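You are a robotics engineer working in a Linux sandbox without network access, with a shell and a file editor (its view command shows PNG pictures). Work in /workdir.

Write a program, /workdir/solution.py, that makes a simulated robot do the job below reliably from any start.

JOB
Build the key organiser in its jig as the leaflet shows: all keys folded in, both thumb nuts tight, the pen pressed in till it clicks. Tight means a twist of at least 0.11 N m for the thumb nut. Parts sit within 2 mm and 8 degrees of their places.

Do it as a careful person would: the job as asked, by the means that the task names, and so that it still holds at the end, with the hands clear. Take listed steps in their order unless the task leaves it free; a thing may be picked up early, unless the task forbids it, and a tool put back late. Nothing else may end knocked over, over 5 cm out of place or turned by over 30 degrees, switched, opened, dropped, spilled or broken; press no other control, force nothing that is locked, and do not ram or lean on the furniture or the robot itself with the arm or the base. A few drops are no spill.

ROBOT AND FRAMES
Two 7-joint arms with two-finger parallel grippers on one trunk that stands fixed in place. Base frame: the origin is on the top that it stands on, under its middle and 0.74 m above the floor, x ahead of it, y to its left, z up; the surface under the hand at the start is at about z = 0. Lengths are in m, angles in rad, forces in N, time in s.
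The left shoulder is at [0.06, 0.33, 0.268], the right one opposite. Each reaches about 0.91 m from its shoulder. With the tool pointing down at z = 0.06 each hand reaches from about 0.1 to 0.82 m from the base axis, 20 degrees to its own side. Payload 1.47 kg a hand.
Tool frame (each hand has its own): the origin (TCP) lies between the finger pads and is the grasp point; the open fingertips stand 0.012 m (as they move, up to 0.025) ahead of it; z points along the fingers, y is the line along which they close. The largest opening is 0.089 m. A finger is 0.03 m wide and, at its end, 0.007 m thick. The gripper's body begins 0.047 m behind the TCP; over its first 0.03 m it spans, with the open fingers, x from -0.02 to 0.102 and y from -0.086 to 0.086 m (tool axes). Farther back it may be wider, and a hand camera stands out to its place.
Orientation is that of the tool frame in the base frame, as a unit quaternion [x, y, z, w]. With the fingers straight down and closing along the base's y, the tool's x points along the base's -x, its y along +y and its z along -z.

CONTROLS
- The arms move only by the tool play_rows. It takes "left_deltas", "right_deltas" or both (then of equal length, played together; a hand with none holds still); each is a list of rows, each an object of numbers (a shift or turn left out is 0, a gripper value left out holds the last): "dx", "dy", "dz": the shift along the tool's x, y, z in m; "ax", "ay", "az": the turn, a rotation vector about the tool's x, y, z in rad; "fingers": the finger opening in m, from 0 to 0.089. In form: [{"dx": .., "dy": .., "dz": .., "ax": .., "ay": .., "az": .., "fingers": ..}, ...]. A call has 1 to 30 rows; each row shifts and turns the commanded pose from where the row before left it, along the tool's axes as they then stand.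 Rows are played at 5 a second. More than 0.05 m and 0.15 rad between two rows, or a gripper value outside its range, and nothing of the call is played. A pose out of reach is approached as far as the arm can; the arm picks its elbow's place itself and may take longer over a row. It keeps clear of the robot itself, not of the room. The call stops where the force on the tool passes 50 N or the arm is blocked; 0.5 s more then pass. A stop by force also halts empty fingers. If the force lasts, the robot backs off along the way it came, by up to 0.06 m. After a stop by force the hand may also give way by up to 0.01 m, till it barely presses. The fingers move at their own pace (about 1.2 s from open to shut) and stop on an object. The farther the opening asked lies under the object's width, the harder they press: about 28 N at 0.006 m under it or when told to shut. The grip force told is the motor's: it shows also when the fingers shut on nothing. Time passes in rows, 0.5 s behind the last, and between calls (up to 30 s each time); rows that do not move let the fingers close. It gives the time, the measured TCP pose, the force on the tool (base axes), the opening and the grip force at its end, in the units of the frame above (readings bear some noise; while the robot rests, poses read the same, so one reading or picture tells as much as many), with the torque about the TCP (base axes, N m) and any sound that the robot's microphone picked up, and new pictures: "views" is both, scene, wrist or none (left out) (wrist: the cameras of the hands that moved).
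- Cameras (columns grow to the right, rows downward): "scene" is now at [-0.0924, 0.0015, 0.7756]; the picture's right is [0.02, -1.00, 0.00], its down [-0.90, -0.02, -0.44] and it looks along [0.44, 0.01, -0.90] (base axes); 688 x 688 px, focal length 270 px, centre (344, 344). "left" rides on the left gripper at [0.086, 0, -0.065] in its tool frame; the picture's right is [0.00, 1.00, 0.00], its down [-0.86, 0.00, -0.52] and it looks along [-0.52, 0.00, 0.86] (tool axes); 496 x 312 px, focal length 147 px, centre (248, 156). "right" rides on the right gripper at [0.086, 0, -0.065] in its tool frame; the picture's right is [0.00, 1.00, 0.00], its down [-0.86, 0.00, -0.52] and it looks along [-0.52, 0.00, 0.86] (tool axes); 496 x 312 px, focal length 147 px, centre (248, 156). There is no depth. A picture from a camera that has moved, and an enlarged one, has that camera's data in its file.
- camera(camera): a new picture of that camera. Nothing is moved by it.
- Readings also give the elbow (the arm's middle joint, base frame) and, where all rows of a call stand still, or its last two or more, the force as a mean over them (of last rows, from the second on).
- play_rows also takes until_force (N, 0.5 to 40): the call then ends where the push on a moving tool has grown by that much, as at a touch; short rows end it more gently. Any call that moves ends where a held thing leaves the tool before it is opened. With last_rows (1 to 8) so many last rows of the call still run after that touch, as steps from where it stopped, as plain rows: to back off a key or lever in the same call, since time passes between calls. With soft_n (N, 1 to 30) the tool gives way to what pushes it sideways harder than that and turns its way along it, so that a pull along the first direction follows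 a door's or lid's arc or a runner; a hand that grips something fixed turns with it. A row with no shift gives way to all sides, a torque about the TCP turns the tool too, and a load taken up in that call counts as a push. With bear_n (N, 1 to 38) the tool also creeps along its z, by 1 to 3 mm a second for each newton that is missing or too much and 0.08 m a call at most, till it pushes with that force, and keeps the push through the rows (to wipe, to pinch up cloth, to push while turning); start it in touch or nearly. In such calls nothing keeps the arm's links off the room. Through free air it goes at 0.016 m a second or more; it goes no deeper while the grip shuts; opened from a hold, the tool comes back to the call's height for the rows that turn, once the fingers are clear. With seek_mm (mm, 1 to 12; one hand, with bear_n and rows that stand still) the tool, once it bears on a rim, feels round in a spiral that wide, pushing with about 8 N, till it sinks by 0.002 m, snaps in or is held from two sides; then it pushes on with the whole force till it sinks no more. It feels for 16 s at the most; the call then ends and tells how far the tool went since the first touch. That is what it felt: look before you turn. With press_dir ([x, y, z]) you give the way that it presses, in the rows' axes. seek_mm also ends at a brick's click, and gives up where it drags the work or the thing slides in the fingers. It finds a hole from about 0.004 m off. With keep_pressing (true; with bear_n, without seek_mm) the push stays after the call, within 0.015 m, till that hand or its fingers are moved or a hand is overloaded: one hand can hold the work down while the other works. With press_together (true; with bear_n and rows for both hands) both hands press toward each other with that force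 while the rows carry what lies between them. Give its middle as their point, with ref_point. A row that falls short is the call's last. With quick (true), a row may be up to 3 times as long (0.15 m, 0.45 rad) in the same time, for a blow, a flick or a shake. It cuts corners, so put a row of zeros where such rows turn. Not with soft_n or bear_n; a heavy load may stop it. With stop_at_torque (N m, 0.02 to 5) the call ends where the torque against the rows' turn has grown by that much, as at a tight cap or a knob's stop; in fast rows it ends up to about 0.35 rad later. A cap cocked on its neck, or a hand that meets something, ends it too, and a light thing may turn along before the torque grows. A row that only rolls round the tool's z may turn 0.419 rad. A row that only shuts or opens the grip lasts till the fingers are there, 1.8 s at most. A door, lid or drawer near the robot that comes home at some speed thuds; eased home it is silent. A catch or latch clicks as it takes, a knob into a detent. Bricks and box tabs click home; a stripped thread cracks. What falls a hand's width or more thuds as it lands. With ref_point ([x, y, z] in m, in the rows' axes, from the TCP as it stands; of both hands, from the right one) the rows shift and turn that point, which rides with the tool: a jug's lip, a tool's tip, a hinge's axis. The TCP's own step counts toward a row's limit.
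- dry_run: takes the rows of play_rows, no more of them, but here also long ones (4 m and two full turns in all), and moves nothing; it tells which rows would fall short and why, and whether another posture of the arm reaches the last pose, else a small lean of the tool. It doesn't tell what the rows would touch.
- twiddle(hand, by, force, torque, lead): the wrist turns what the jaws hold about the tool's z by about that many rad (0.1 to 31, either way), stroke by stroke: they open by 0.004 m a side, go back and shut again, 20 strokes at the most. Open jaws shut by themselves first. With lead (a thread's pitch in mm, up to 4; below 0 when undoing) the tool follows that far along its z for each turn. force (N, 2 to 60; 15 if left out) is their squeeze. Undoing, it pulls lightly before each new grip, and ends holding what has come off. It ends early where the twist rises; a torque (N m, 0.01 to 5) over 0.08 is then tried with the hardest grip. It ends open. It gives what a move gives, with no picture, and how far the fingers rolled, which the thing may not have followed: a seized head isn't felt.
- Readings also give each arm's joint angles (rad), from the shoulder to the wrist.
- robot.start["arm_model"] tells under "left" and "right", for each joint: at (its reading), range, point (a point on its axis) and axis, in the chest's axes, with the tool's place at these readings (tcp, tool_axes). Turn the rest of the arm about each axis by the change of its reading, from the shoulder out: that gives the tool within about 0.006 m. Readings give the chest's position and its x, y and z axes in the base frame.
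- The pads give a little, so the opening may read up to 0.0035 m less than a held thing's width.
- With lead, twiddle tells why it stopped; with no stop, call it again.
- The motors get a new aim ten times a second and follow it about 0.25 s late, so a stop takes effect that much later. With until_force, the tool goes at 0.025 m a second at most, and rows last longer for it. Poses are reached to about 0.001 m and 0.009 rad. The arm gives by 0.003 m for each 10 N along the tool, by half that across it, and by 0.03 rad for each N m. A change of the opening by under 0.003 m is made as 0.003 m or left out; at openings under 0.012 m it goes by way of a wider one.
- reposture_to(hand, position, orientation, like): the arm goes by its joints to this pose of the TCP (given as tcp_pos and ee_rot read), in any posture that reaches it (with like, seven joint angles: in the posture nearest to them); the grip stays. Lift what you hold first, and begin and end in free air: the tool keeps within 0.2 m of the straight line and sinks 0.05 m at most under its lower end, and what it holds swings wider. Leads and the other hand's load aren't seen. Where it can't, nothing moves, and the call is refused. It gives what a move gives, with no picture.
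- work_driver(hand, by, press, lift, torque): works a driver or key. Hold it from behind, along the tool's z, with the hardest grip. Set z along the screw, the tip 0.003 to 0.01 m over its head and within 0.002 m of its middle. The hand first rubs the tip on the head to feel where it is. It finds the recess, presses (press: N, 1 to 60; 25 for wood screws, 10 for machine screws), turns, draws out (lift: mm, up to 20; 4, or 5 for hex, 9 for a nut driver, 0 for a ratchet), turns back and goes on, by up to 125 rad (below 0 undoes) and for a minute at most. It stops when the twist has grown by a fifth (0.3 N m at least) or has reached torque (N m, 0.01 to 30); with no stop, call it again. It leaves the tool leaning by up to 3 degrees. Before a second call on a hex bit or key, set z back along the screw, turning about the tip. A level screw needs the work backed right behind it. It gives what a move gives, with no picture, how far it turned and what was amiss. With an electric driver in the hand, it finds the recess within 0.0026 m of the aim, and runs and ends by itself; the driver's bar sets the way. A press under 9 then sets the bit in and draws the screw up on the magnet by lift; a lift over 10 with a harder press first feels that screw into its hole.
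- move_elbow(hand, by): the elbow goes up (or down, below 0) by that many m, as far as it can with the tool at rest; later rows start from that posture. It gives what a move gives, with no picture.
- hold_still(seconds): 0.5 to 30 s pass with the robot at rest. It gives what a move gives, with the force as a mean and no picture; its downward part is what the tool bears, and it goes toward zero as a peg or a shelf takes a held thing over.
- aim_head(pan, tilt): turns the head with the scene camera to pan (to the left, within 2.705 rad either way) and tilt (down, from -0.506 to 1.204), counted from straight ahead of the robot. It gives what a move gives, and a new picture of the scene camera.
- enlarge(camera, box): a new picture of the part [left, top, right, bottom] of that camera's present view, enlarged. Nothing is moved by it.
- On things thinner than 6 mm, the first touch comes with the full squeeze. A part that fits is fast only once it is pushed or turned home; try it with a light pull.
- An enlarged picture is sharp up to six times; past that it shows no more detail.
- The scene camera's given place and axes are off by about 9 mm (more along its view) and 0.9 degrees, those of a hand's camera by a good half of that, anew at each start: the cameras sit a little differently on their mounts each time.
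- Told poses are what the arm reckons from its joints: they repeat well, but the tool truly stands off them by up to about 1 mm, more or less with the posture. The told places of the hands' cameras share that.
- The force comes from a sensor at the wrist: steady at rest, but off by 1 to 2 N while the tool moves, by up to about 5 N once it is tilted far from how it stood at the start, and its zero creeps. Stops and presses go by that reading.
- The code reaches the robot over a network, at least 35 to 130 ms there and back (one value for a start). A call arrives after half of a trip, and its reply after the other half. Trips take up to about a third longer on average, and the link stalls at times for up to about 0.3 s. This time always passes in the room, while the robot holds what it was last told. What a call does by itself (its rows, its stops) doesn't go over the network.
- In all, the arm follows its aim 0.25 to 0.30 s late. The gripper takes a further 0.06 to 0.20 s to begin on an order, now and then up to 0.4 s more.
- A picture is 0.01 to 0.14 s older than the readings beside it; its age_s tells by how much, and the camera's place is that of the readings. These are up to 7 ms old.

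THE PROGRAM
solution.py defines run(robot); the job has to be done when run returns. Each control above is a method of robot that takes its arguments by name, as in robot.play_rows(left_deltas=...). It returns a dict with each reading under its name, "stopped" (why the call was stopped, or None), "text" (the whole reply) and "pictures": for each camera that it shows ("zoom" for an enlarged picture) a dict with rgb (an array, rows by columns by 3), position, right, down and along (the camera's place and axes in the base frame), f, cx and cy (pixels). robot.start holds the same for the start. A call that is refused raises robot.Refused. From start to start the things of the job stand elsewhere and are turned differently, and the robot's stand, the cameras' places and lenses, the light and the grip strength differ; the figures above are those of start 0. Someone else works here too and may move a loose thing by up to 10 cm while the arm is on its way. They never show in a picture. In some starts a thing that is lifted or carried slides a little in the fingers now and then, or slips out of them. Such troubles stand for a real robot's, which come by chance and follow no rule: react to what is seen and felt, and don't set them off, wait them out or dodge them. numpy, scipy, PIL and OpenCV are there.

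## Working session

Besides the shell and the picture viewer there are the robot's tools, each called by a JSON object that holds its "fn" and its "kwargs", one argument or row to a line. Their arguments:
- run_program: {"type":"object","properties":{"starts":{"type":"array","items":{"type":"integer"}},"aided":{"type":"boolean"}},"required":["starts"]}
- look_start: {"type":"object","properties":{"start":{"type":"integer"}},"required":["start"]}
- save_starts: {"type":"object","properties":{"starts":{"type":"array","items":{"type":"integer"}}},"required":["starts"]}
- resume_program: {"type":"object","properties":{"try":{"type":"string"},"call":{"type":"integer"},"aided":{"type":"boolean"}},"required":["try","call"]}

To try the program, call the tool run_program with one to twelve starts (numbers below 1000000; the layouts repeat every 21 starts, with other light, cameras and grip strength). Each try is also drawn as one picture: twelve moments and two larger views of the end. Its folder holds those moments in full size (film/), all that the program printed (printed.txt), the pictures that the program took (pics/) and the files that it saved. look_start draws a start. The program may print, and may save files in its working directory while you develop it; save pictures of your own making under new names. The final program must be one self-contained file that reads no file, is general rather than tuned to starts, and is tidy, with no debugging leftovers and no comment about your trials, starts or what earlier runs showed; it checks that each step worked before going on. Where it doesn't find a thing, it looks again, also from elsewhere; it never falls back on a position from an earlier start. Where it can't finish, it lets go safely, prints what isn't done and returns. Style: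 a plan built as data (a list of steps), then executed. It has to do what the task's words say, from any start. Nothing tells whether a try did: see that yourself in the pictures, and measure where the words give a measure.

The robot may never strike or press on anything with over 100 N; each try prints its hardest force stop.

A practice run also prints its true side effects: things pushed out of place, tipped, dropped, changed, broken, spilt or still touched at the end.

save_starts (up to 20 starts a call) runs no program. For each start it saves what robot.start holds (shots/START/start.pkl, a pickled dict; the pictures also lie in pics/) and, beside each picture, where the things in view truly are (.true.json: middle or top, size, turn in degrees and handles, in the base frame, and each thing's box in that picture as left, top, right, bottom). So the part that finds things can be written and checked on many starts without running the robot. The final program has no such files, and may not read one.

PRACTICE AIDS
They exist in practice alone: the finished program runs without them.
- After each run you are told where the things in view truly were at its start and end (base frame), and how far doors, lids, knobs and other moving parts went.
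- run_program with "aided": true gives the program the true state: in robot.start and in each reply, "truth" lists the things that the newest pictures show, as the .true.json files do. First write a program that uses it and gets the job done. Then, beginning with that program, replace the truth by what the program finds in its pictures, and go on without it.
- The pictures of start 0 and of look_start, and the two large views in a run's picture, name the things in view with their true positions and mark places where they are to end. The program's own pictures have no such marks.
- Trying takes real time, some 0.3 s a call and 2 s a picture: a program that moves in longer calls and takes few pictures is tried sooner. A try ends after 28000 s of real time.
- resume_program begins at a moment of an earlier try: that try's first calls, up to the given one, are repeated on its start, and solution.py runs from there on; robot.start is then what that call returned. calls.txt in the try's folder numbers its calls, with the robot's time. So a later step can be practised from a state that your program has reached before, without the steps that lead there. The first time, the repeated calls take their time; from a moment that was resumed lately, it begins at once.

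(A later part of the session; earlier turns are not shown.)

```bash
cd /workdir; cat src/f_arm.py src/g_motion.py src/e_chain.py
```

```text
# ---------------------------------------------------------------- the robot's arms and their cameras

GIVE = 0.43 * MM
THREAD_LEAD = 0.8


class Trouble(Exception):
    """Something did not go as planned; the step may be tried again."""


class Dropped(Exception):
    """A part has left the fingers; its frame is where that was noticed."""

    def __init__(self, thing):
        super().__init__(f"the {thing.kind.name} slipped out of the fingers")
        self.thing = thing


def quaternion(frame):
    return Rotation.from_matrix(frame[:3, :3]).as_quat().tolist()


def camera_of(picture):
    axes = np.c_[picture["right"], picture["down"], picture["along"]]
    return pose(picture["position"], Rotation.from_matrix(axes).as_matrix())


class Arm:
    """One arm: its newest readings, the pose that it was last told, and its camera."""

    def __init__(self, robot, name, arms):
        self.robot, self.name, self.arms = robot, name, arms
        start = robot.start
        chest = pose(start["chest position"], np.transpose(start["chest axes"]))
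        self.chain = Chain(start["arm_model"][name], chest)
        self.foot = pose(self.chain.shoulder * (1, 1, 0))
        self.read(start)
        self.aim = self.tool
        picture = start["pictures"][name]
        self.mount = self.told_mount = inverse(self.tool) @ camera_of(picture)
        self.lens = picture["f"], (picture["cx"], picture["cy"])
        self.size = np.array(picture["rgb"].shape[1::-1])
        self.held, self.clicked = None, False

    @property
    def other(self):
        return next(arm for arm in self.arms if arm is not self)

    def read(self, reply):
        def reading(what):
            return np.array(reply[f"{self.name}_{what}"])
        self.tool = pose(reading("tcp_pos"), Rotation.from_quat(reading("ee_rot")).as_matrix())
        self.joints, self.gap, self.force = reading("joint angles"), float(reading("finger_gap")), reading("ft_force")

    def call(self, control, **arguments):
        try:
            reply = getattr(self.robot, control)(**arguments)
        except self.robot.Refused as refusal:
            raise Trouble(f"{control} was refused: {refusal}") from None
        for arm in self.arms:
            arm.read(reply)
        if reply["stopped"] or control == "twiddle":
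            self.aim = self.tool
        self.clicked |= any(sound in str(reply.get("heard")) for sound in ("snap", "click"))
        for arm in self.arms:
            if arm.held:
                arm.held.frame = arm.tool @ arm.held.grip
                if arm.gap < 0.3 * arm.held.hold.width:
                    thing, arm.held = arm.held, None
                    raise Dropped(thing)
        return reply

    def rows(self, goals, stride=0.03, swing=0.12):
        """Rows that lead the commanded pose along straight lines through the goals."""
        rows, at = [], self.aim
        for goal in goals:
            shift, spin = goal[:3, 3] - at[:3, 3], rotvec(at[:3, :3].T @ goal[:3, :3])
            count = max(1, math.ceil(np.linalg.norm(shift) / stride), math.ceil(np.linalg.norm(spin) / swing))
            for k in range(count):
                local = (at[:3, :3] @ turn(spin, k / count)).T @ shift
                rows.append(dict(zip(("dx", "dy", "dz", "ax", "ay", "az"), (np.r_[local, spin] / count).tolist())))
            at = goal
        return rows

    def play(self, rows, **options):
        return self.call("play_rows", **{f"{self.name}_deltas": rows}, **options)

    def move(self, *goals, gap=None, stride=0.03, **options):
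        """Moves along straight lines; tells why the move was stopped, if it was."""
        rows = self.rows(goals, stride)
        if gap is not None:
            rows[0]["fingers"] = float(gap)
        self.aim = goals[-1]
        for first in range(0, len(rows), 30):
            stopped = self.play(rows[first:first + 30], **options)["stopped"]
            if stopped:
                return stopped
        return None

    def reach(self, *goals, **options):
        """Moves through free air and makes sure that the last goal is reached."""
        stopped = self.move(*goals, **options)
        if stopped or apart(self.tool, goals[-1])[0] > 4 * MM:
            raise Trouble(f"the {self.name} hand did not get to its goal: {stopped}")

    def feel(self, goal, force):
        """Moves slowly to goal or till something is touched, and tells if that happened."""
        return bool(self.move(goal, stride=3 * MM, until_force=force))

    def bear(self, force, gap=None, **options):
        """Presses straight down with this force, setting the fingers meanwhile if a gap is given."""
        rows = [{}, {}] + ([] if gap is None else [{"fingers": float(gap)}])
        self.play(rows, bear_n=force, press_dir=(-self.tool[2, :3]).tolist(), **options)
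        self.aim = shifted(self.tool, -GIVE * max(self.force[2], 0) * Z)

    def twiddle(self, by, torque):
        """Screws down what lies between the fingers, and tells if the twist rose to that torque."""
        reply = self.call("twiddle", hand=self.name, by=by, force=25, torque=torque, lead=THREAD_LEAD)
        return "rose to the torque" in str(reply["stopped"])

    def can_move(self, *goals):
        rows = self.rows(goals, stride=0.2, swing=0.6)
        return "short" not in self.robot.dry_run(**{f"{self.name}_deltas": rows})["text"]

    def grip(self, gap):
        self.play([{"fingers": float(gap)}])

    def let_go(self, gap):
        thing, self.held = self.held, None
        self.grip(gap)
        return thing

    def swing_to(self, goal, joints):
        """Moves by the joints; where something is in the way, goes back."""
        for frame, like in ((goal, joints), (self.tool, self.joints)):
            self.aim = self.tool
            stopped = self.call("reposture_to", hand=self.name, position=frame[:3, 3].tolist(),
                                orientation=quaternion(frame), like=like.tolist())["stopped"]
            if not stopped and frame is goal:
                self.aim = goal
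                return
        self.aim = self.tool
        raise Trouble(f"the {self.name} arm was stopped on its way")

    def screens(self, tool, gap):
        return [(shape, tool) for shape in (fingers(gap), linkage(gap), PALM)]

    def sight(self, tool):
        """What the camera would take in from this pose of the tool, as a view without a picture."""
        return View(np.empty((*self.size[::-1], 0)), tool @ self.mount, *self.lens, self.screens(tool, self.gap))

    def snap(self, points, zoom=None):
        """An enlarged picture of the points: a single one, or as many joined as that zoom needs."""
        self.call("hold_still", seconds=0.5)
        pixels = self.sight(self.tool).project(points)[0].clip(0, self.size)
        low, high = pixels.min(0) - 3, pixels.max(0) + 3
        units = self.size // math.gcd(*self.size.tolist())
        wanted = ((high - low) / self.size).max() if zoom is None else 1 / zoom
        tile = units * math.ceil(np.clip(wanted, 1 / 6, 1) * self.size[0] / units[0])
        counts = np.clip(np.ceil((high - low) / tile - 0.15), 1, self.size // tile).astype(int)
        corner = np.clip(np.round((low + high - counts * tile) / 2), 0, self.size - counts * tile).astype(int)
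        tiles = [[self.robot.enlarge(camera=self.name, box=np.r_[first, first + tile].tolist())["pictures"]["zoom"]
                  for first in corner + tile * [(column, row) for column in range(counts[0])]]
                 for row in range(counts[1])]
        first = tiles[0][0]
        tool = pose(self.tool[:3, 3], camera_of(first)[:3, :3] @ self.told_mount[:3, :3].T)
        view = View(np.vstack([np.hstack([picture["rgb"] for picture in row]) for row in tiles]), tool @ self.mount,
                    first["f"], (first["cx"], first["cy"]), self.screens(tool, self.gap))
        view.tool = tool
        return view

    def remount(self, change, views):
        """Corrects the camera's place on the tool, also in views that it has taken."""
        self.mount = change @ self.mount
        for view in views:
            view.camera = view.tool @ self.mount


# ---------------------------------------------------------------- choosing postures and ways

TRAVEL_FLOOR = 65 * MM
SHELF_EDGE, SHELF_HEIGHT = 0.35, 0.655
TWISTS = (0.0, 0.6, -0.6, 1.1, -1.1)
HAND_POINTS = np.vstack([oblong(44, 2 * half, x=0) @ np.eye(2, 3) + (0, 0, z)
                         for half, z in ((30, 25), (55, 15), (87, -40))] + [BULK.points / MM]) * MM


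def down_at(position, yaw):
    """The tool pointing down; at a yaw of zero its camera is on the robot's side."""
    return level(position, yaw) @ FINGERS_DOWN


def hoisted(tool, thing=None):
    """The tool raised, if need be, till the hand and what it holds are above the travel floor."""
    points = HAND_POINTS if thing is None else np.vstack([HAND_POINTS, apply(thing.grip, thing.shape.points)])
    return shifted(tool, Z * max(TRAVEL_FLOOR + 2 * MM - apply(tool, points)[:, 2].min(), 0))


def shortfall(room, wanted):
    return np.maximum(wanted - room, 0) / wanted


class Mover:
    """Plans and makes the arms' long moves, clear of the leaflet, the shelves, the room's sides and each other."""

    def __init__(self, arms):
        self.arms = arms
        self.standing, self.failures, self.newest = [], [], []
        self.sides = [-0.45, 0.45]

    def rooms(self, arm, joints, beside=False):
        """For each posture, the room above the travel floor, to what stands tall, to the robot and to the sides.

        Of the other arm only the foot counts, unless this one is to work beside it."""
        tools, balls, radii = arm.chain.tool(joints), arm.chain.balls(joints), arm.chain.radii
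        points = HAND_POINTS
        if arm.held:
            points = np.vstack([points, apply(arm.held.grip, arm.held.shape.points[::3])])
        points = points @ tools[..., :3, :3].swapaxes(-1, -2) + tools[..., None, :3, 3]
        tall = (np.maximum(SHELF_EDGE - balls[..., 0], SHELF_HEIGHT - balls[..., 2]) - radii).min(-1)
        for thing in self.standing:
            back = inverse(thing.frame)
            tall = np.minimum(tall, thing.shape.distance(apply(back, points)).min(-1))
            tall = np.minimum(tall, (thing.shape.distance(apply(back, balls)) - radii)[..., ARM].min(-1))
        others = arm.other.chain.balls(arm.other.joints)
        fixed = arm.chain.room(balls, others, slice(None)) - 15 * MM if beside else arm.chain.room(balls, others, COLUMN)
        wide = np.minimum(balls[..., 1] - self.sides[0], self.sides[1] - balls[..., 1]) - radii
        wide[..., SHOULDER] += 35 * MM
        return np.stack([points[..., 2].min(-1) - TRAVEL_FLOOR, tall - 20 * MM,
                         np.minimum(arm.chain.own_room(balls), fixed), wide[..., MOVING].min(-1)], -1)

    def postures(self, arm, goals):
        """For chains of goals (n by steps by 4 by 4), the best postures along each, and their costs."""
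        count, steps = goals.shape[:2]
        chain = arm.chain
        goals = np.tile(goals, (len(TWISTS), 1, 1, 1))
        joints = np.vstack([chain.seeds(goals[:count, 0], twist) for twist in TWISTS])
        cost, found = 0.4 * np.abs(joints[:, 2]), []
        for step in range(steps):
            joints, reached = chain.solve(goals[:, step], joints, 8 if step else 14)
            _, tall, own, wide = self.rooms(arm, joints).T
            strain = (shortfall(chain.margins(joints), np.array([0.3, 0.3, 0.3, 0.15, 0.3, 0.3, 0.7])) ** 2).sum(1)
            strain += shortfall(joints[:, 5], 0.3) + 2 * shortfall(own, 40 * MM) ** 2 + 30 * np.maximum(-wide, 0)
            cost += 400 * np.maximum(-wide - 15 * MM, 0)
            cost += strain / steps + np.where(reached & (own > 0) & (tall > -16 * MM) & (wide > -50 * MM), 0, np.inf)
            if found:
                cost[np.abs(joints - found[-1]).max(1) > 1.2] = np.inf
            found.append(joints)
        cost = (cost + 0.03 * np.abs(found[0] - arm.joints).max(1)).reshape(-1, count)
        best = cost.argmin(0) * count + np.arange(count)
        return np.stack(found, 1)[best], cost.min(0)

    def can_reach(self, arm, goal):
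        """Whether the arm gets to a goal nearby without swinging its elbow."""
        joints, reached = arm.chain.solve(goal[None], arm.joints[None], margin=0.015)
        return reached[0] and (self.rooms(arm, joints)[0, 1:] > np.array([-22, -6, -55]) * MM).all()

    def way(self, arm, end):
        """Postures to pass on the way to end, the last being end itself."""
        chain, begin = arm.chain, arm.joints
        floor = np.minimum(self.rooms(arm, np.array([begin, end]), beside=True).min(0), 0) - 4 * MM
        middles = np.array([begin + share * (end - begin) for share in (0.5, 0.15, 0.85)])
        detours = sorted(itertools.product((0, -0.07, -0.14, 0.07), (0, 0.05, 0.11, 0.2, -0.06, -0.13)), key=np.linalg.norm)
        ways = [[end]]
        for ahead, up in detours[1:]:
            vias, reached = chain.solve(np.array([shifted(tool, (ahead, 0, up)) for tool in chain.tool(middles)]), middles)
            ways += [[via, end] for via in vias[reached]] + [[vias[1], vias[2], end]] * int(reached[1:].all())
        strays = np.random.default_rng(0).normal(size=(120, 7)) * np.linspace(0.1, 0.7, 120)[:, None]
        vias = np.resize(middles, strays.shape) + strays
        ways += [[via, end] for via in vias[chain.margins(vias).min(1) > 0.1]]
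        for leeway in (0, 12 * MM):
            for stops in ways:
                samples = np.vstack([np.linspace(a, b, 16) for a, b in zip([begin] + stops, stops)])
                if (self.rooms(arm, samples, beside=True) >= floor - leeway).all():
                    return stops
        raise Trouble(f"no clear way for the {arm.name} arm")

    def make_way(self, arm, postures):
        """Parks the other arm where it leaves room for these postures of this one, and if it can for the way there."""
        other, swept = arm.other, arm.chain.balls(np.vstack([np.linspace(arm.joints, postures[0], 16), postures]))
        present = arm.chain.room(swept, other.chain.balls(other.joints))
        if present.min() > 45 * MM:
            return
        shoulder = other.chain.shoulder
        bearings = np.sign(shoulder[1]) * np.array([-15, 0, 20, 45, 70]) * DEG
        spots = np.array([[down_at((shoulder[0] + reach * math.cos(bearing), shoulder[1] + reach * math.sin(bearing), z),
                                   bearing + yaw)]
                          for bearing in bearings for reach, z in ((0.3, 0.3), (0.22, 0.33), (0.4, 0.25))
                          for yaw in (math.pi, 2, -2)])
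        joints, costs = self.postures(other, spots)
        rooms = np.array([arm.chain.room(swept, balls) for balls in other.chain.balls(joints[:, 0])])
        costs += 5 * shortfall(rooms.min(1), 0.12) + 5 * shortfall(rooms[:, 15:].min(1), 40 * MM)
        costs[(rooms[:, 15:].min(1) < 5 * MM) | (rooms.min(1) < present.min() + 5 * MM)] = np.inf
        for best in np.argsort(costs)[:min(6, np.isfinite(costs).sum())]:
            try:
                return self.follow(other, self.way(other, joints[best, 0]), spots[best, 0])
            except Trouble:
                continue
        if present[15:].min() < 5 * MM:
            raise Trouble(f"the {other.name} arm cannot make way")

    def follow(self, arm, stops, goal):
        for joints in stops[:-1]:
            arm.swing_to(arm.chain.tool(joints), joints)
        arm.swing_to(goal, stops[-1])

    def rise(self, arm):
        """Takes the hand straight up to the travel floor, and away from an arm's foot if that is near."""
        goal = hoisted(arm.aim, arm.held)
        if goal[2, 3] > arm.aim[2, 3] + 4 * MM:
            arm.move(goal)
        for each in self.arms:
            away = (goal[:3, 3] - each.foot[:3, 3]) * (1, 1, 0)
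            if np.linalg.norm(away) < 0.15:
                arm.move(shifted(goal, 0.18 * unit(away) - away))

    def step_aside(self, arm):
        """Moves the hand a little, diagonally to its own axes, to the side where it has room."""
        goals = np.array([hoisted(arm.aim @ slid(x * MM, y * MM)) for x, y in ((-25, 27), (-25, -27), (18, 30), (18, -30))])
        joints, reached = arm.chain.solve(goals, np.tile(arm.joints, (len(goals), 1)))
        rooms = self.rooms(arm, joints, beside=True)[:, 1:].min(1)
        arm.move(goals[np.argmax(np.minimum(rooms, 10 * MM) + reached)])

    def travel(self, arm, goal, postures, beside=False):
        """Takes the tool to goal in the first of the postures; the others are those that it will need there."""
        self.rise(arm)
        self.rise(arm.other)
        if not beside:
            self.make_way(arm, postures)
        self.follow(arm, self.way(arm, postures[0]), goal)

    def go_to_best(self, options, costs=0.0, arms=None):
        """Travels to the first goal of the cheapest chain of goals that an arm can follow: the arm and its index."""
        options, arms = np.array(options), arms or self.arms
        joints, strains = zip(*(self.postures(arm, options) for arm in arms))
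        costs, trouble = np.array(strains) + costs, Trouble("the place is out of reach")
        for _ in range(10):
            shunned = np.zeros_like(costs)
            for failed, goal in self.failures:
                if failed in arms:
                    unlike = np.abs((options[:, -1] - goal) * (1, 1, 1, 10)).max((1, 2))
                    shunned[arms.index(failed)] += 3 * shortfall(unlike, 0.6) ** 2
            which, index = np.unravel_index(np.argmin(costs + shunned), costs.shape)
            if costs[which, index] == np.inf:
                break
            arm, costs[which, index] = arms[which], np.inf
            self.newest = [(arm, options[index, -1])]
            try:
                self.travel(arm, options[index, 0], joints[which][index])
                if options.shape[1] == 1 or arm.can_move(*options[index, 1:]):
                    return arm, index
            except Trouble as newest:
                trouble = newest
            costs[which] += 0.7
            self.shun_newest()
        raise trouble

    def shun_newest(self):
        """Notes that the goal last chosen led to trouble, so that others are preferred to it and its like."""
        self.failures, self.newest = self.failures[-11:] + self.newest, []


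# ---------------------------------------------------------------- arm kinematics

COLUMN, SHOULDER, UPPER_ARM = slice(3), slice(5), slice(6)
MOVING, ARM, WRIST_AND_HAND = slice(3, None), slice(3, 11), slice(8, None)
NEARLY_STRETCHED = 0.7


class Chain:
    """One arm's joints, with balls that stand for its links. Postures come in batches, seven angles each."""

    def __init__(self, model, chest):
        self.rest = np.array(model["at"])
        self.low, self.high = np.array(model["range"]).T
        self.low[3] = NEARLY_STRETCHED
        self.points = apply(chest, model["point"])
        self.axes = unit(np.array(model["axis"]) @ chest[:3, :3].T)
        self.skews = np.cross(np.eye(3), self.axes[:, None])
        self.tcp = chest @ pose(model["tcp"], Rotation.from_matrix(np.transpose(model["tool_axes"])).as_matrix())
        self.shoulder = self.points[1]
        elbow, wrist, flange = self.points[[3, 5, 6]]
        balls = [(0, self.shoulder * (1, 1, 0.15), 0.065), (0, self.shoulder * (1, 1, 0.55), 0.06),
                 (0, self.shoulder, 0.06), *[(0, self.shoulder + side * self.axes[1], 0.06) for side in (-0.058, 0.058)],
                 (1, (self.shoulder + self.points[2]) / 2, 0.06), (2, elbow, 0.08),
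                 (3, (elbow + wrist) / 2, 0.06), (4, wrist, 0.055),
                 (5, flange - 0.09 * self.tcp[:3, 2], 0.05), (5, flange - 0.02 * self.tcp[:3, 2], 0.045)]
        balls += [(6, apply(self.tcp, place), radius) for place, radius in (
            ((0, 0, -0.1), 0.045), ((0.08, 0, -0.07), 0.035), ((0, 0.045, -0.045), 0.03),
            ((0, -0.045, -0.045), 0.03), ((0, 0, 0), 0.028))]
        self.owners, self.centres, self.radii = (np.array(column) for column in zip(*balls))

    def links(self, joints):
        """How each link is displaced from where it stood at the start."""
        angles = (joints - self.rest)[..., None, None]
        moves = np.tile(np.eye(4), angles.shape[:-2] + (1, 1))
        moves[..., :3, :3] += np.sin(angles) * self.skews + (1 - np.cos(angles)) * (self.skews @ self.skews)
        moves[..., :3, 3] = self.points - (moves[..., :3, :3] @ self.points[..., None])[..., 0]
        for k in range(1, 7):
            moves[..., k, :, :] = moves[..., k - 1, :, :] @ moves[..., k, :, :]
        return moves

    def tool(self, joints):
        return self.links(joints)[..., 6, :, :] @ self.tcp

    def balls(self, joints):
        moves = self.links(joints)[..., self.owners, :, :]
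        return (moves[..., :3, :3] @ self.centres[..., None])[..., 0] + moves[..., :3, 3]

    def seeds(self, goals, twist):
        """Elbow-up postures near the goals, with the third joint at twist."""
        joints = np.tile((0, -0.3, twist, 2.1, 0, 1.3, 0.0), (len(goals), 1))
        have, want = self.tool(joints[0])[:3, 3] - self.shoulder, goals[:, :3, 3] - self.shoulder
        joints[:, 0] = (np.arctan2(want[:, 1], want[:, 0]) - math.atan2(have[1], have[0])) * self.axes[0, 2]
        rest = self.tool(joints)[:, :3, :3].transpose(0, 2, 1) @ goals[:, :3, :3]
        roll = np.arctan2(rest[:, 1, 0] - rest[:, 0, 1], rest[:, 0, 0] + rest[:, 1, 1])
        joints[:, 6] = roll * np.sign(self.axes[6] @ self.tcp[:3, 2])
        return joints

    def solve(self, goals, joints, rounds=14, margin=0.04):
        """Postures that reach the goals from these seeds with the third joint held, and which of them do."""
        joints = np.array(joints, float)
        for _ in range(rounds):
            moves = self.links(joints)
            tool = moves[:, 6] @ self.tcp
            axes = (moves[..., :3, :3] @ self.axes[..., None])[..., 0]
            points = (moves[..., :3, :3] @ self.points[..., None])[..., 0] + moves[..., :3, 3]
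            slopes = np.concatenate([np.cross(axes, tool[:, None, :3, 3] - points), 0.2 * axes], 2)
            slopes[:, 2] = 0
            miss = np.c_[goals[:, :3, 3] - tool[:, :3, 3],
                         0.1 * np.cross(tool[:, :3, :3], goals[:, :3, :3], axis=1).sum(2)]
            normal = slopes @ slopes.transpose(0, 2, 1) + 1e-5 * np.eye(7)
            step = np.linalg.solve(normal, slopes @ miss[..., None])[..., 0]
            joints += step / np.maximum(np.abs(step).max(1, keepdims=True) / 0.4, 1)
        joints[:, 6] = (joints[:, 6] + math.pi) % (2 * math.pi) - math.pi
        return joints, (np.linalg.norm(miss, axis=1) < 1 * MM) & (self.margins(joints).min(1) > margin)

    def margins(self, joints):
        return np.minimum(joints - self.low, self.high - joints)

    def own_room(self, balls):
        """The least room between the wrist or hand and the arm's own foot and upper arm."""
        gaps = np.linalg.norm(balls[..., UPPER_ARM, None, :] - balls[..., None, WRIST_AND_HAND, :], axis=-1)
        return (gaps - self.radii[UPPER_ARM, None] - self.radii[WRIST_AND_HAND]).min((-1, -2))

    def room(self, balls, others, which=MOVING):
        """The least room between this arm's moving links and some of the other arm's balls."""
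        gaps = np.linalg.norm(balls[..., MOVING, None, :] - others[which], axis=-1)
        return (gaps - self.radii[MOVING, None] - self.radii[which]).min((-1, -2))
```

```bash
cd /workdir; cat src/b_parts.py src/d_kinds.py
```

```text
# ---------------------------------------------------------------- the kit and the gripper

POST_AT, POST_TOP, TAB_TOP = 47, 32, 10
PLATE = oblong(120, 26, 13, steps=5)
SLOT_OUTLINE = oblong(67.4, 7.7)
KEY_OUTLINE = [(10.8, 4), (9.9, 7.3), (7.3, 9.9), (3.7, 11), (-3.7, 11), (-7.3, 9.9), (-9.9, 7.3), (-11, 3.7),
               (-11, -3.7), (-9.9, -7.3), (-7.3, -9.9), (-3.7, -11), (3.7, -11), (7.3, -9.9), (9.9, -7.3),
               (10.8, -4), (41.1, -4), (43.9, -1.3), (37, 3.7), (34, 1.1), (31, 3.3), (28, 0.8), (24.9, 3.6),
               (22, 1.5), (19.2, 4)]


def holed_plate(thickness):
    shape = Shape().prism(PLATE, 0, thickness)
    for x in (POST_AT, -POST_AT):
        shape.well(circle(3.1, x), 0, thickness)
    return shape


def posts():
    shape, profile = Shape(1.0), ((2.5, 6), (2.5, POST_TOP - 1), (1.6, POST_TOP))
    for x in (POST_AT, -POST_AT):
        shape.loft([np.c_[circle(radius, x, 16), np.full(16, z)] for radius, z in profile], paint=2)
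    return shape


def barrel():
    """The pen without its tab, along x with its tip ahead."""
    profile = ((2.3, -32.5), (3, -31.8), (3, 22.3), (0.4, 32.4))
    return Shape(1.2).loft([np.c_[np.full(16, x), circle(radius, sides=16)] for radius, x in profile])


def parts_board(stands):
    """A board with its felt, whose rim is looked for, and the little stands that carry the parts."""
    shape = Shape(8.0).prism(oblong(157.4, 197.6), 7.9, 8).only(lambda x, y, z: z > 7.95)
    shape.block(oblong(170, 210), 0, 7.7)
    for length, width, x, y, top in stands:
        shape.block(oblong(length, width, x=x, y=y), 8, top)
    return shape


def finger():
    """The finger on the tool's +y side, from the end of its pad's face."""
    shape = Shape(1.5)
    for width, inner, outer, end, radius, length in ((29, 0, 2, -1.2, 2.3, 40), (32, 2, 6.9, 0, 3.6, 42),
                                                     (15.9, 6.9, 13.9, -6.4, 7.9, 52)):
        x, z = oblong(width, length, radius, y=end - length / 2, steps=3).T
        shape.loft([np.c_[x, np.full(len(x), y), z] for y in (outer, inner)])
    points, owners = shape.edges[:, :3], shape.edges[:, 14]
    buried = [((points @ planes[:, :3].T + planes[:, 3]).max(1) < 0.3 * MM) & (owners != index)
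              for index, planes in enumerate(shape.solids)]
    shape.edges[:, 12] = 0
    return shape.only(lambda x, y, z: (z > -34) & ~np.any(buried, axis=0))


KEY_STANDS = [(36, 11, -28, y, 16) for y in (-30, -75)]
PLATE_STANDS = [(8, 21, x, y, 16) for y in (70, 20) for x in (25, -25)]
BRASS_BOARD = parts_board(KEY_STANDS + PLATE_STANDS + [(11, 11, 48, y, 16) for y in (-30, -75)])
STEEL_BOARD = parts_board(KEY_STANDS + PLATE_STANDS[:2] + [(77, 5, 0, y, 13) for y in (13.5, 26.5)]
                          + [(5, 18, x, 20, 13) for x in (36, -36)])
BOARD = parts_board([])
LEAFLET = Shape(10.0).loft([[(x, y, z) for y, z in ((-96, 0), (96, 0), (-48, 265), (-52, 265))] for x in (-210, 210)])
JIG = Shape(3.0).prism(oblong(159.4, 71.4, 5), 0, 18).well(oblong(121.2, 27.2), 13.4, 18, through=False)
POSTS = posts()
POST_SCALE = Shape().prism(PLATE, 0, 6).join(POSTS, np.eye(4))
KEY = Shape(1.2).prism(KEY_OUTLINE, 0, 2.2).well(circle(3.1), 0, 2.2)
LINER = holed_plate(2)
UNDER_LINER = Shape().block(oblong(112, 18), -20, -2)
RING = Shape(1.2).prism(circle(8.85), 0, 3).well(circle(3.1), 0, 3)
PEN_SCALE = holed_plate(8).well(SLOT_OUTLINE, 3.5, 8, through=False)
SLOT = Shape().block(PLATE, 0, 8).well(SLOT_OUTLINE, 3.5, 8, through=False).only(lambda x, y, z: z > 7)
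NUT = (Shape(1.2).prism(circle(7), -6, -2.1).only(lambda x, y, z: z < -2.2)
       .prism(circle(9.8), -2.1, 6).well(circle(2.6), -6, 6, through=False))
ON_NUT = np.array([(x, y, 6) for radius in (4.2, 5.6, 7, 8.4) for x, y in circle(radius, sides=20)]) * MM
BARREL = barrel()
PEN = barrel().join(Shape(0.8).prism(oblong(15.4, 6, 0.4, steps=2), 2.8, TAB_TOP), np.eye(4))
WITHIN_TAB = np.array(list(itertools.product(np.linspace(-8, 8, 33), (-1.5, 1.5), (3.3, 6.5, 9.2)))) * MM
FINGER = finger()
PALM = Shape().block(oblong(60, 90, x=8), -100, -47)
FOOT = Shape().block(circle(82), 0, 65).block(circle(56), 65, 320)
BULK = Shape().block(oblong(128, 80, x=42), -110, -47).block(oblong(90, 90, 30, steps=1), -300, -100)


def fingertip(gap):
    """How far the fingertips stand ahead of the tool's origin at this opening."""
    return (math.sqrt(55 ** 2 - (gap / MM / 2 - 8.95) ** 2) - 30.24) * MM


def fingers(gap):
    side = slid(0, gap / 2, fingertip(gap))
    return Shape().join(FINGER, side).join(FINGER, spun(Z, math.pi) @ side)


def linkage(gap):
    """The bars that carry the fingers."""
    half, tip = gap / MM / 2, fingertip(gap) / MM
    shape = Shape()
    for side in (1, -1):
        section = [(half + 2, tip - 42), (half + 16, tip - 36), (min(half + 54, 87), -38), (45, -75), (10, -50)]
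        shape.solid([(x, side * y, z) for y, z in section for x in (-18, 18)])
    return shape


# ---------------------------------------------------------------- what each kind of thing looks like

def tint(rgb, more, less):
    return (rgb[..., more] - rgb[..., less]) / np.sqrt(rgb.max(-1) + 20)


def ramp(values, low, high):
    return ((values - low) / (high - low)).clip(0, 1)


def blue(rgb):
    return ramp(tint(rgb, 2, 0), 3.3, 6)


def red(rgb):
    return ramp(tint(rgb, 0, 1), 4, 6.5)


def grey(rgb):
    return ramp(tint(rgb, 2, 0), -4, 0)


def black(rgb):
    return 1 - ramp(rgb.max(-1), 35, 90)


def white(rgb):
    return ramp(rgb.min(-1), 70, 220)


def brassy(rgb):
    return ramp(rgb[..., 1], 60, 220) / 2 + ramp(tint(rgb, 1, 2) - tint(rgb, 0, 1), 0.5, 4) / 2


def orange(rgb):
    return ramp(tint(rgb, 0, 1), 2.6, 4.4)


def steel_or_orange(rgb):
    steel = ramp(tint(rgb, 2, 0), -3.2, -1.2) * ramp(tint(rgb, 2, 0), 2.4, 1.2)
    return np.maximum(ramp(tint(rgb, 0, 1), 3.4, 5.2), 0.7 * steel * ramp(rgb.max(-1), 40, 90))


def unpainted(rgb):
    return 0 * rgb[..., 0]


def slot_shows(frame, views, others):
    return support(SLOT, frame, views, others)


def tab_shows(frame, views, others):
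    """The share of the pen's tab that is seen to be orange, less the share that is seen not to be."""
    points = apply(frame, WITHIN_TAB)
    return np.mean([(2 * orange(sample(view.tone, view.project(points)[0])) - 1)
                    * view.shows(points, [(BARREL, frame), *others]) for view in views])


def top_shows(frame, views, others):
    """Above zero if the nut's top face is seen to be plain, below zero if it is not, as the underside with its collar."""
    points, marks = apply(frame, ON_NUT), []
    for view in views:
        seen, tones = view.shows(points, others), sample(view.tone, view.project(points)[0]).mean(-1)
        spokes = seen.reshape(4, -1).all(0)
        if spokes.sum() > 6 and unit(view.camera[:3, 3] - frame[:3, 3]) @ frame[:3, 2] > 0.4:
            dark, middle, light = np.percentile(tones[seen], (8, 50, 92))
            _, inner, _, outer = tones.reshape(4, -1)[:, spokes]
            step = max(abs(np.median(inner - outer)) / (middle + 10) - 0.08, 0)
            marks.append(np.clip(0.9 - 2 * (light - dark) / (middle + 10) - 4 * step, -1, 0.4))
    return sum(marks) / len(views)


def attitudes(yaws, *leans):
    """Turns about the upright, in degrees, of a thing that lies flat or has a lean: a roll and a pitch."""
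    return [turn(Z, yaw * DEG) @ turn(Y, pitch * DEG) @ turn(X, roll * DEG)
            for roll, pitch in leans or [(0, 0)] for yaw in yaws]


def turns_at(height, rotations):
    """The rotations made about a point on a thing's z, so many mm up."""
    return [about(height * MM * Z, pose(rotation=rotation)) for rotation in rotations]


class Kind:
    """A kind of thing: its looks, the height of its foot, the grid and the attitudes at which it is sought, and its symmetry.

    It fits its place in so many turns about its z. Twins are moves that are easily mistaken for none,
    and the hallmark rates a detail that tells them apart. Fallen attitudes are tried where the others fit nothing well."""

    def __init__(self, name, shape, paint, height, pitch, attitudes,
                 turns=2, twins=(), reversible=False, hallmark=None, fallen=()):
        self.name, self.shape, self.paint, self.twins, self.hallmark = name, shape, paint, twins, hallmark
        self.height, self.pitch, self.attitudes, self.fallen = height, pitch, attitudes, fallen
        self.turns = [spun(Z, 2 * math.pi * k / turns) for k in range(turns)]
        self.round, self.reversible = turns > 2, reversible

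    def tidy(self, frame):
        """The same pose with its better face up and, if the thing is round, its y level."""
        if self.reversible and frame[2, 2] < 0:
            frame = frame @ about(self.shape.middle, spun(X, math.pi))
        if self.round:
            side = unit(np.cross(Z, frame[:3, 2])) if abs(frame[2, 2]) < math.cos(2 * DEG) else Y
            frame = frame @ spun(Z, math.atan2(-side @ frame[:3, 0], side @ frame[:3, 1]))
        return frame


PLATE_ATTITUDES = attitudes(range(0, 180, 4), (0, 0), (0, 18), (35, 0))
TOPPLED, ON_EDGE = attitudes(range(0, 360, 4), (113, 0), (85, 0)), attitudes(range(0, 180, 4), (90, 0))
KEY_ATTITUDES = attitudes(range(0, 360, 8)) + attitudes(range(0, 360, 12), (45, 0), (0, 35))
RING_ATTITUDES = attitudes([0]) + attitudes(range(0, 360, 45), (40, 0))
NUT_ATTITUDES = attitudes([0]) + attitudes(range(0, 360, 30), (22, 0), (52, 0), (90, 0))
ANY_ROLL = [(roll, 0) for roll in range(0, 360, 45)]
PEN_ATTITUDES = attitudes(range(0, 180, 8), *ANY_ROLL)
FLIP = attitudes([0], (180, 0))
KEY_TWINS = turns_at(1.1, FLIP)
RING_TWINS = turns_at(1.5, RING_ATTITUDES[1::2])
NUT_TWINS = turns_at(2, FLIP + attitudes(range(0, 360, 60), (40, 0), (90, 0), (140, 0)))
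PEN_TWINS = turns_at(0, attitudes([0, 180], *ANY_ROLL))

A_LEAFLET = Kind("leaflet", LEAFLET, grey, 0, 5, attitudes(range(60, 121, 3)))
A_BOARD = Kind("parts board", BOARD, grey, 0, 4, attitudes(range(0, 180, 3)))
A_JIG = Kind("jig", JIG, grey, 0, 3, attitudes(range(0, 180, 4)))
A_POST_SCALE = Kind("post scale", POST_SCALE, blue, 10, 2, PLATE_ATTITUDES, fallen=TOPPLED)
A_BRASS_KEY = Kind("brass key", KEY, brassy, 12, 1.3, KEY_ATTITUDES, turns=1, twins=KEY_TWINS)
A_LINER = Kind("liner", LINER, red, 13, 2, PLATE_ATTITUDES, reversible=True)
A_STEEL_KEY = Kind("steel key", KEY, white, 12, 1.3, KEY_ATTITUDES, turns=1, twins=KEY_TWINS)
A_RING = Kind("spacer ring", RING, white, 12, 1, RING_ATTITUDES, turns=12, twins=RING_TWINS, reversible=True)
A_PEN_SCALE = Kind("pen scale", PEN_SCALE, blue, 12, 2, PLATE_ATTITUDES,
                   twins=turns_at(4, FLIP), hallmark=slot_shows, fallen=ON_EDGE)
A_NUT = Kind("thumb nut", NUT, black, 4, 1, NUT_ATTITUDES, turns=12, twins=NUT_TWINS, hallmark=top_shows)
A_PEN = Kind("pen", PEN, steel_or_orange, 5, 1.3, PEN_ATTITUDES, twins=PEN_TWINS, hallmark=tab_shows)


# ---------------------------------------------------------------- recognising things

POSSIBLE, CONFIRMED, LIKELY, SURE = 1.35, 1.7, 1.85, 2.4
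ROUGHLY = np.array([5 * MM, 5 * MM, 8 * MM, 18 * DEG, 18 * DEG, 8 * DEG])
NEARLY = np.array([2.5 * MM] * 3 + [6 * DEG] * 3)
KNOWN = np.array([0.3 * MM] * 3 + [5 * DEG] * 3)
TWIN_SPREAD = np.array([2 * MM] * 3 + [12 * DEG] * 3)
RESTING_HEIGHTS = np.array([0, 8, 16, 18]) * MM


class Thing:
    """Something that has been seen. In a hand it has a grip: its pose in the tool's frame."""

    def __init__(self, kind, frame, merit=0.0):
        self.kind, self.shape, self.frame, self.merit = kind, kind.shape, frame, merit
        self.grip = self.hold = self.use = self.seat = None
        self.misses = 0

    @property
    def centre(self):
        return apply(self.frame, self.shape.middle)

    def overlaps(self, other, slack=2.5 * MM):
        """The share of this thing that lies in the other or within slack of it."""
        points = apply(inverse(other.frame) @ self.frame, self.shape.edges[self.shape.edges[:, 13] == 1, :3])
        hollow = [(points @ planes[:, :3].T + planes[:, 3]).max(1) < -slack for planes, _, _, _ in other.shape.wells]
        return np.mean((other.shape.distance(points) < slack) & ~np.any(hollow, axis=0))


def showing(shape, frame, views, others=()):
    """Those of the views that show a fair share of the shape."""
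    return [view for view in views if view.shows(apply(frame, shape.skin), others).mean() > 0.4]


def likeness(kind, frame, views, others=()):
    """How well the silhouette's blurred edges, the sharp edges and the paint within bear a pose out, in sum."""
    marks = []
    for view in showing(kind.shape, frame, views, others):
        found = trace(kind.shape, frame, view, others)
        edges = kind.shape.edges[found.index]
        rim = found.rim & (edges[:, 13] == 1) & (edges[:, 15] < 0)
        if rim.sum() > 8:
            pixels, normals, scale = found.pixels[rim][None], found.normals[rim], found.scale[rim, None] * MM
            cues = sample(view.cues(kind.paint, 1.5 ** round(math.log(max(0.6 * scale.mean(), 1), 1.5))), pixels)
            paint = kind.paint(sample(view.tone, pixels - 1.8 * scale * normals)).mean()
            marks.append(min((cues * cue_weights(normals, True)).sum(-1).mean(), 1.2) * min(1, 4 * paint)
                         + support(kind.shape, frame, [view], others) + paint / 2)
    return sum(marks) / (len(marks) + 0.02)


def raised(frame, lift, views):
    """The pose moved by lift along the line of sight, on which the views are least sure of it."""
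    sight = frame[:3, 3] - np.mean([view.camera[:3, 3] for view in views], axis=0)
    return shifted(frame, lift * sight / sight[2])


def rested(kind, frame, views, others, worth):
    """The pose laid flat on the surface under it, if the views agree with that."""
    lowest = apply(frame, kind.shape.points)[:, 2].min()
    if -9 * MM < lowest < 0:
        frame = raised(frame, -lowest, views)
    side = max((spun(X, quarter * math.pi / 2) for quarter in range(4)), key=lambda each: (frame @ each)[2, 2])
    flat = righted(frame @ side) @ inverse(side)
    lifts = RESTING_HEIGHTS - apply(flat, kind.shape.points)[:, 2].min()
    trials, even = [(worth(frame), frame)], apart(flat, frame)[1] < 3 * DEG
    for lift in sorted(lifts[np.abs(lifts) < (5 if even else 9) * MM], key=abs)[:2]:
        evident = bool(even and abs(lift) < 2 * MM)
        trial = refine(kind.shape, raised(flat, lift, views), views, (4, 2.5, 1.5, 0.8, 0.6)[evident:], others, slack=FLAT)
        trial = aligned(kind, trial, views, others)
        trials.append((worth(trial) + (0.3 if evident else 0.1) - 0.005 * abs(lift) / MM, trial))
    return max(trials, key=lambda each: each[0])[1]


def aligned(kind, frame, views, others):
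    """The pose, for a pen slid along its length till the tab covers what is orange: its ribs mislead the edge fit."""
    if kind is not A_PEN:
        return frame
    shifts = np.arange(-24, 25) * 0.25 * MM
    marks = np.array([tab_shows(frame @ slid(x), views, others) for x in shifts])
    return frame @ slid(shifts[marks > marks.max() - 0.02].mean()) if marks.max() > 0.3 else frame


def recognise(kind, frame, views, spread=ROUGHLY, others=(), close=False):
    """The thing of this kind that fits best near the frame. In close views its edges count for more than its paint."""
    def merit(trial):
        detail = kind.hallmark(trial, views, others) if kind.hallmark else 0
        edges = 1.5 * (support(kind.shape, trial, views, others) - 0.4) + 0.5 * detail if close else 0
        return likeness(kind, trial, views, others) + 0.3 * detail + edges

    def worth(trial):
        return merit(trial) + 0.03 * trial[2, 2]

    def sharpened(trial):
        return aligned(kind, refine(kind.shape, trial, views, (2, 1.2, 0.8, 0.6), others), views, others)

    starts = [(search(kind.shape, paint, [frame], views, spread), paint) for paint in (kind.paint, unpainted)[:1 + close]]
    if close:
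        starts.append((refine(kind.shape, frame, views, (8, 6, 4, 3), others, slack=NEARLY), unpainted))
    frame, paint = max(((sharpened(start), paint) for start, paint in starts), key=lambda each: worth(each[0]))
    frames = [frame]
    if worth(frame) > (0.5 if close else 1):
        twins = [search(kind.shape, paint, [frame @ twin], views, TWIN_SPREAD, (1.5, 1, 0.7), 50) for twin in kind.twins]
        frames += [sharpened(twin) for twin in sorted(twins, key=worth)[-5:]]
    frame = max(frames, key=worth)
    frame = max([frame] + [frame @ twin for twin in kind.twins], key=worth)
    frame = kind.tidy(rested(kind, frame, views, others, worth))
    sunk = not -4 * MM < apply(frame, kind.shape.points)[:, 2].min() < 48 * MM
    return Thing(kind, frame, 0.0 if sunk else merit(frame))


def confirmed(thing, views, others):
    """The thing as close views show it. If it fits poorly as it was thought to lie, it is sought afresh round there."""
    fits = [recognise(thing.kind, thing.frame, views, 1.5 * NEARLY, others, close=True)]
    if fits[0].merit < SURE:
        nearby = [each for each in spot(thing.kind, views, thing.centre, 15 * MM, others, max(thing.centre[2] - 8 * MM, 4 * MM))
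                  if np.linalg.norm(each.centre - thing.centre) < 25 * MM]
        fits += [recognise(thing.kind, each.frame, views, NEARLY, others, close=True) for each in nearby[:2]]
    return max(fits, key=lambda each: each.merit)


def spot(kind, views, centre, radius, others=(), height=None):
    """What might be things of this kind round centre, the likeliest first."""
    centre = np.r_[centre[:2], height or kind.height * MM]
    things = []
    for rotations in (kind.attitudes, kind.fallen):
        if not rotations or any(thing.merit > 2.1 for thing in things):
            break
        proposals, tried = [each for view in views for each in propose(kind, rotations, view, centre, radius, 6)], []
        for _, frame in sorted(proposals, key=lambda each: -each[0]):
            place = apply(frame, kind.shape.middle)
            if len(tried) < 12 and all(np.linalg.norm(place - each) > 9 * MM for each in tried):
                things.append(recognise(kind, frame, showing(kind.shape, frame, views) or views, others=others))
                tried += [place, things[-1].centre]
    return sorted(things, key=lambda thing: -thing.merit)


def spot_fixtures(kind, views, centre, radius):
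    """What might be large things of this kind that stand flat on the table, the likeliest first."""
    things, spread = [], np.array([10 * MM, 10 * MM, 1 * MM, 0, 0, 3 * DEG])
    centre = np.r_[centre[:2], kind.height * MM]
    for _, frame in (each for view in views for each in propose(kind, kind.attitudes, view, centre, radius, 4)):
        frame = on_table(frame)
        seeing = showing(kind.shape, frame, views) or views
        frame = search(kind.shape, kind.paint, [frame], seeing, spread, (8, 5, 3), 80)
        marks = [silhouette_marks(kind.shape, frame[None, :3, 3], frame[None, :3, :3], view, kind.paint, 1.5)
                 for view in seeing]
        things.append(Thing(kind, on_table(frame), np.mean(marks)))
    return sorted(things, key=lambda thing: -thing.merit)
```

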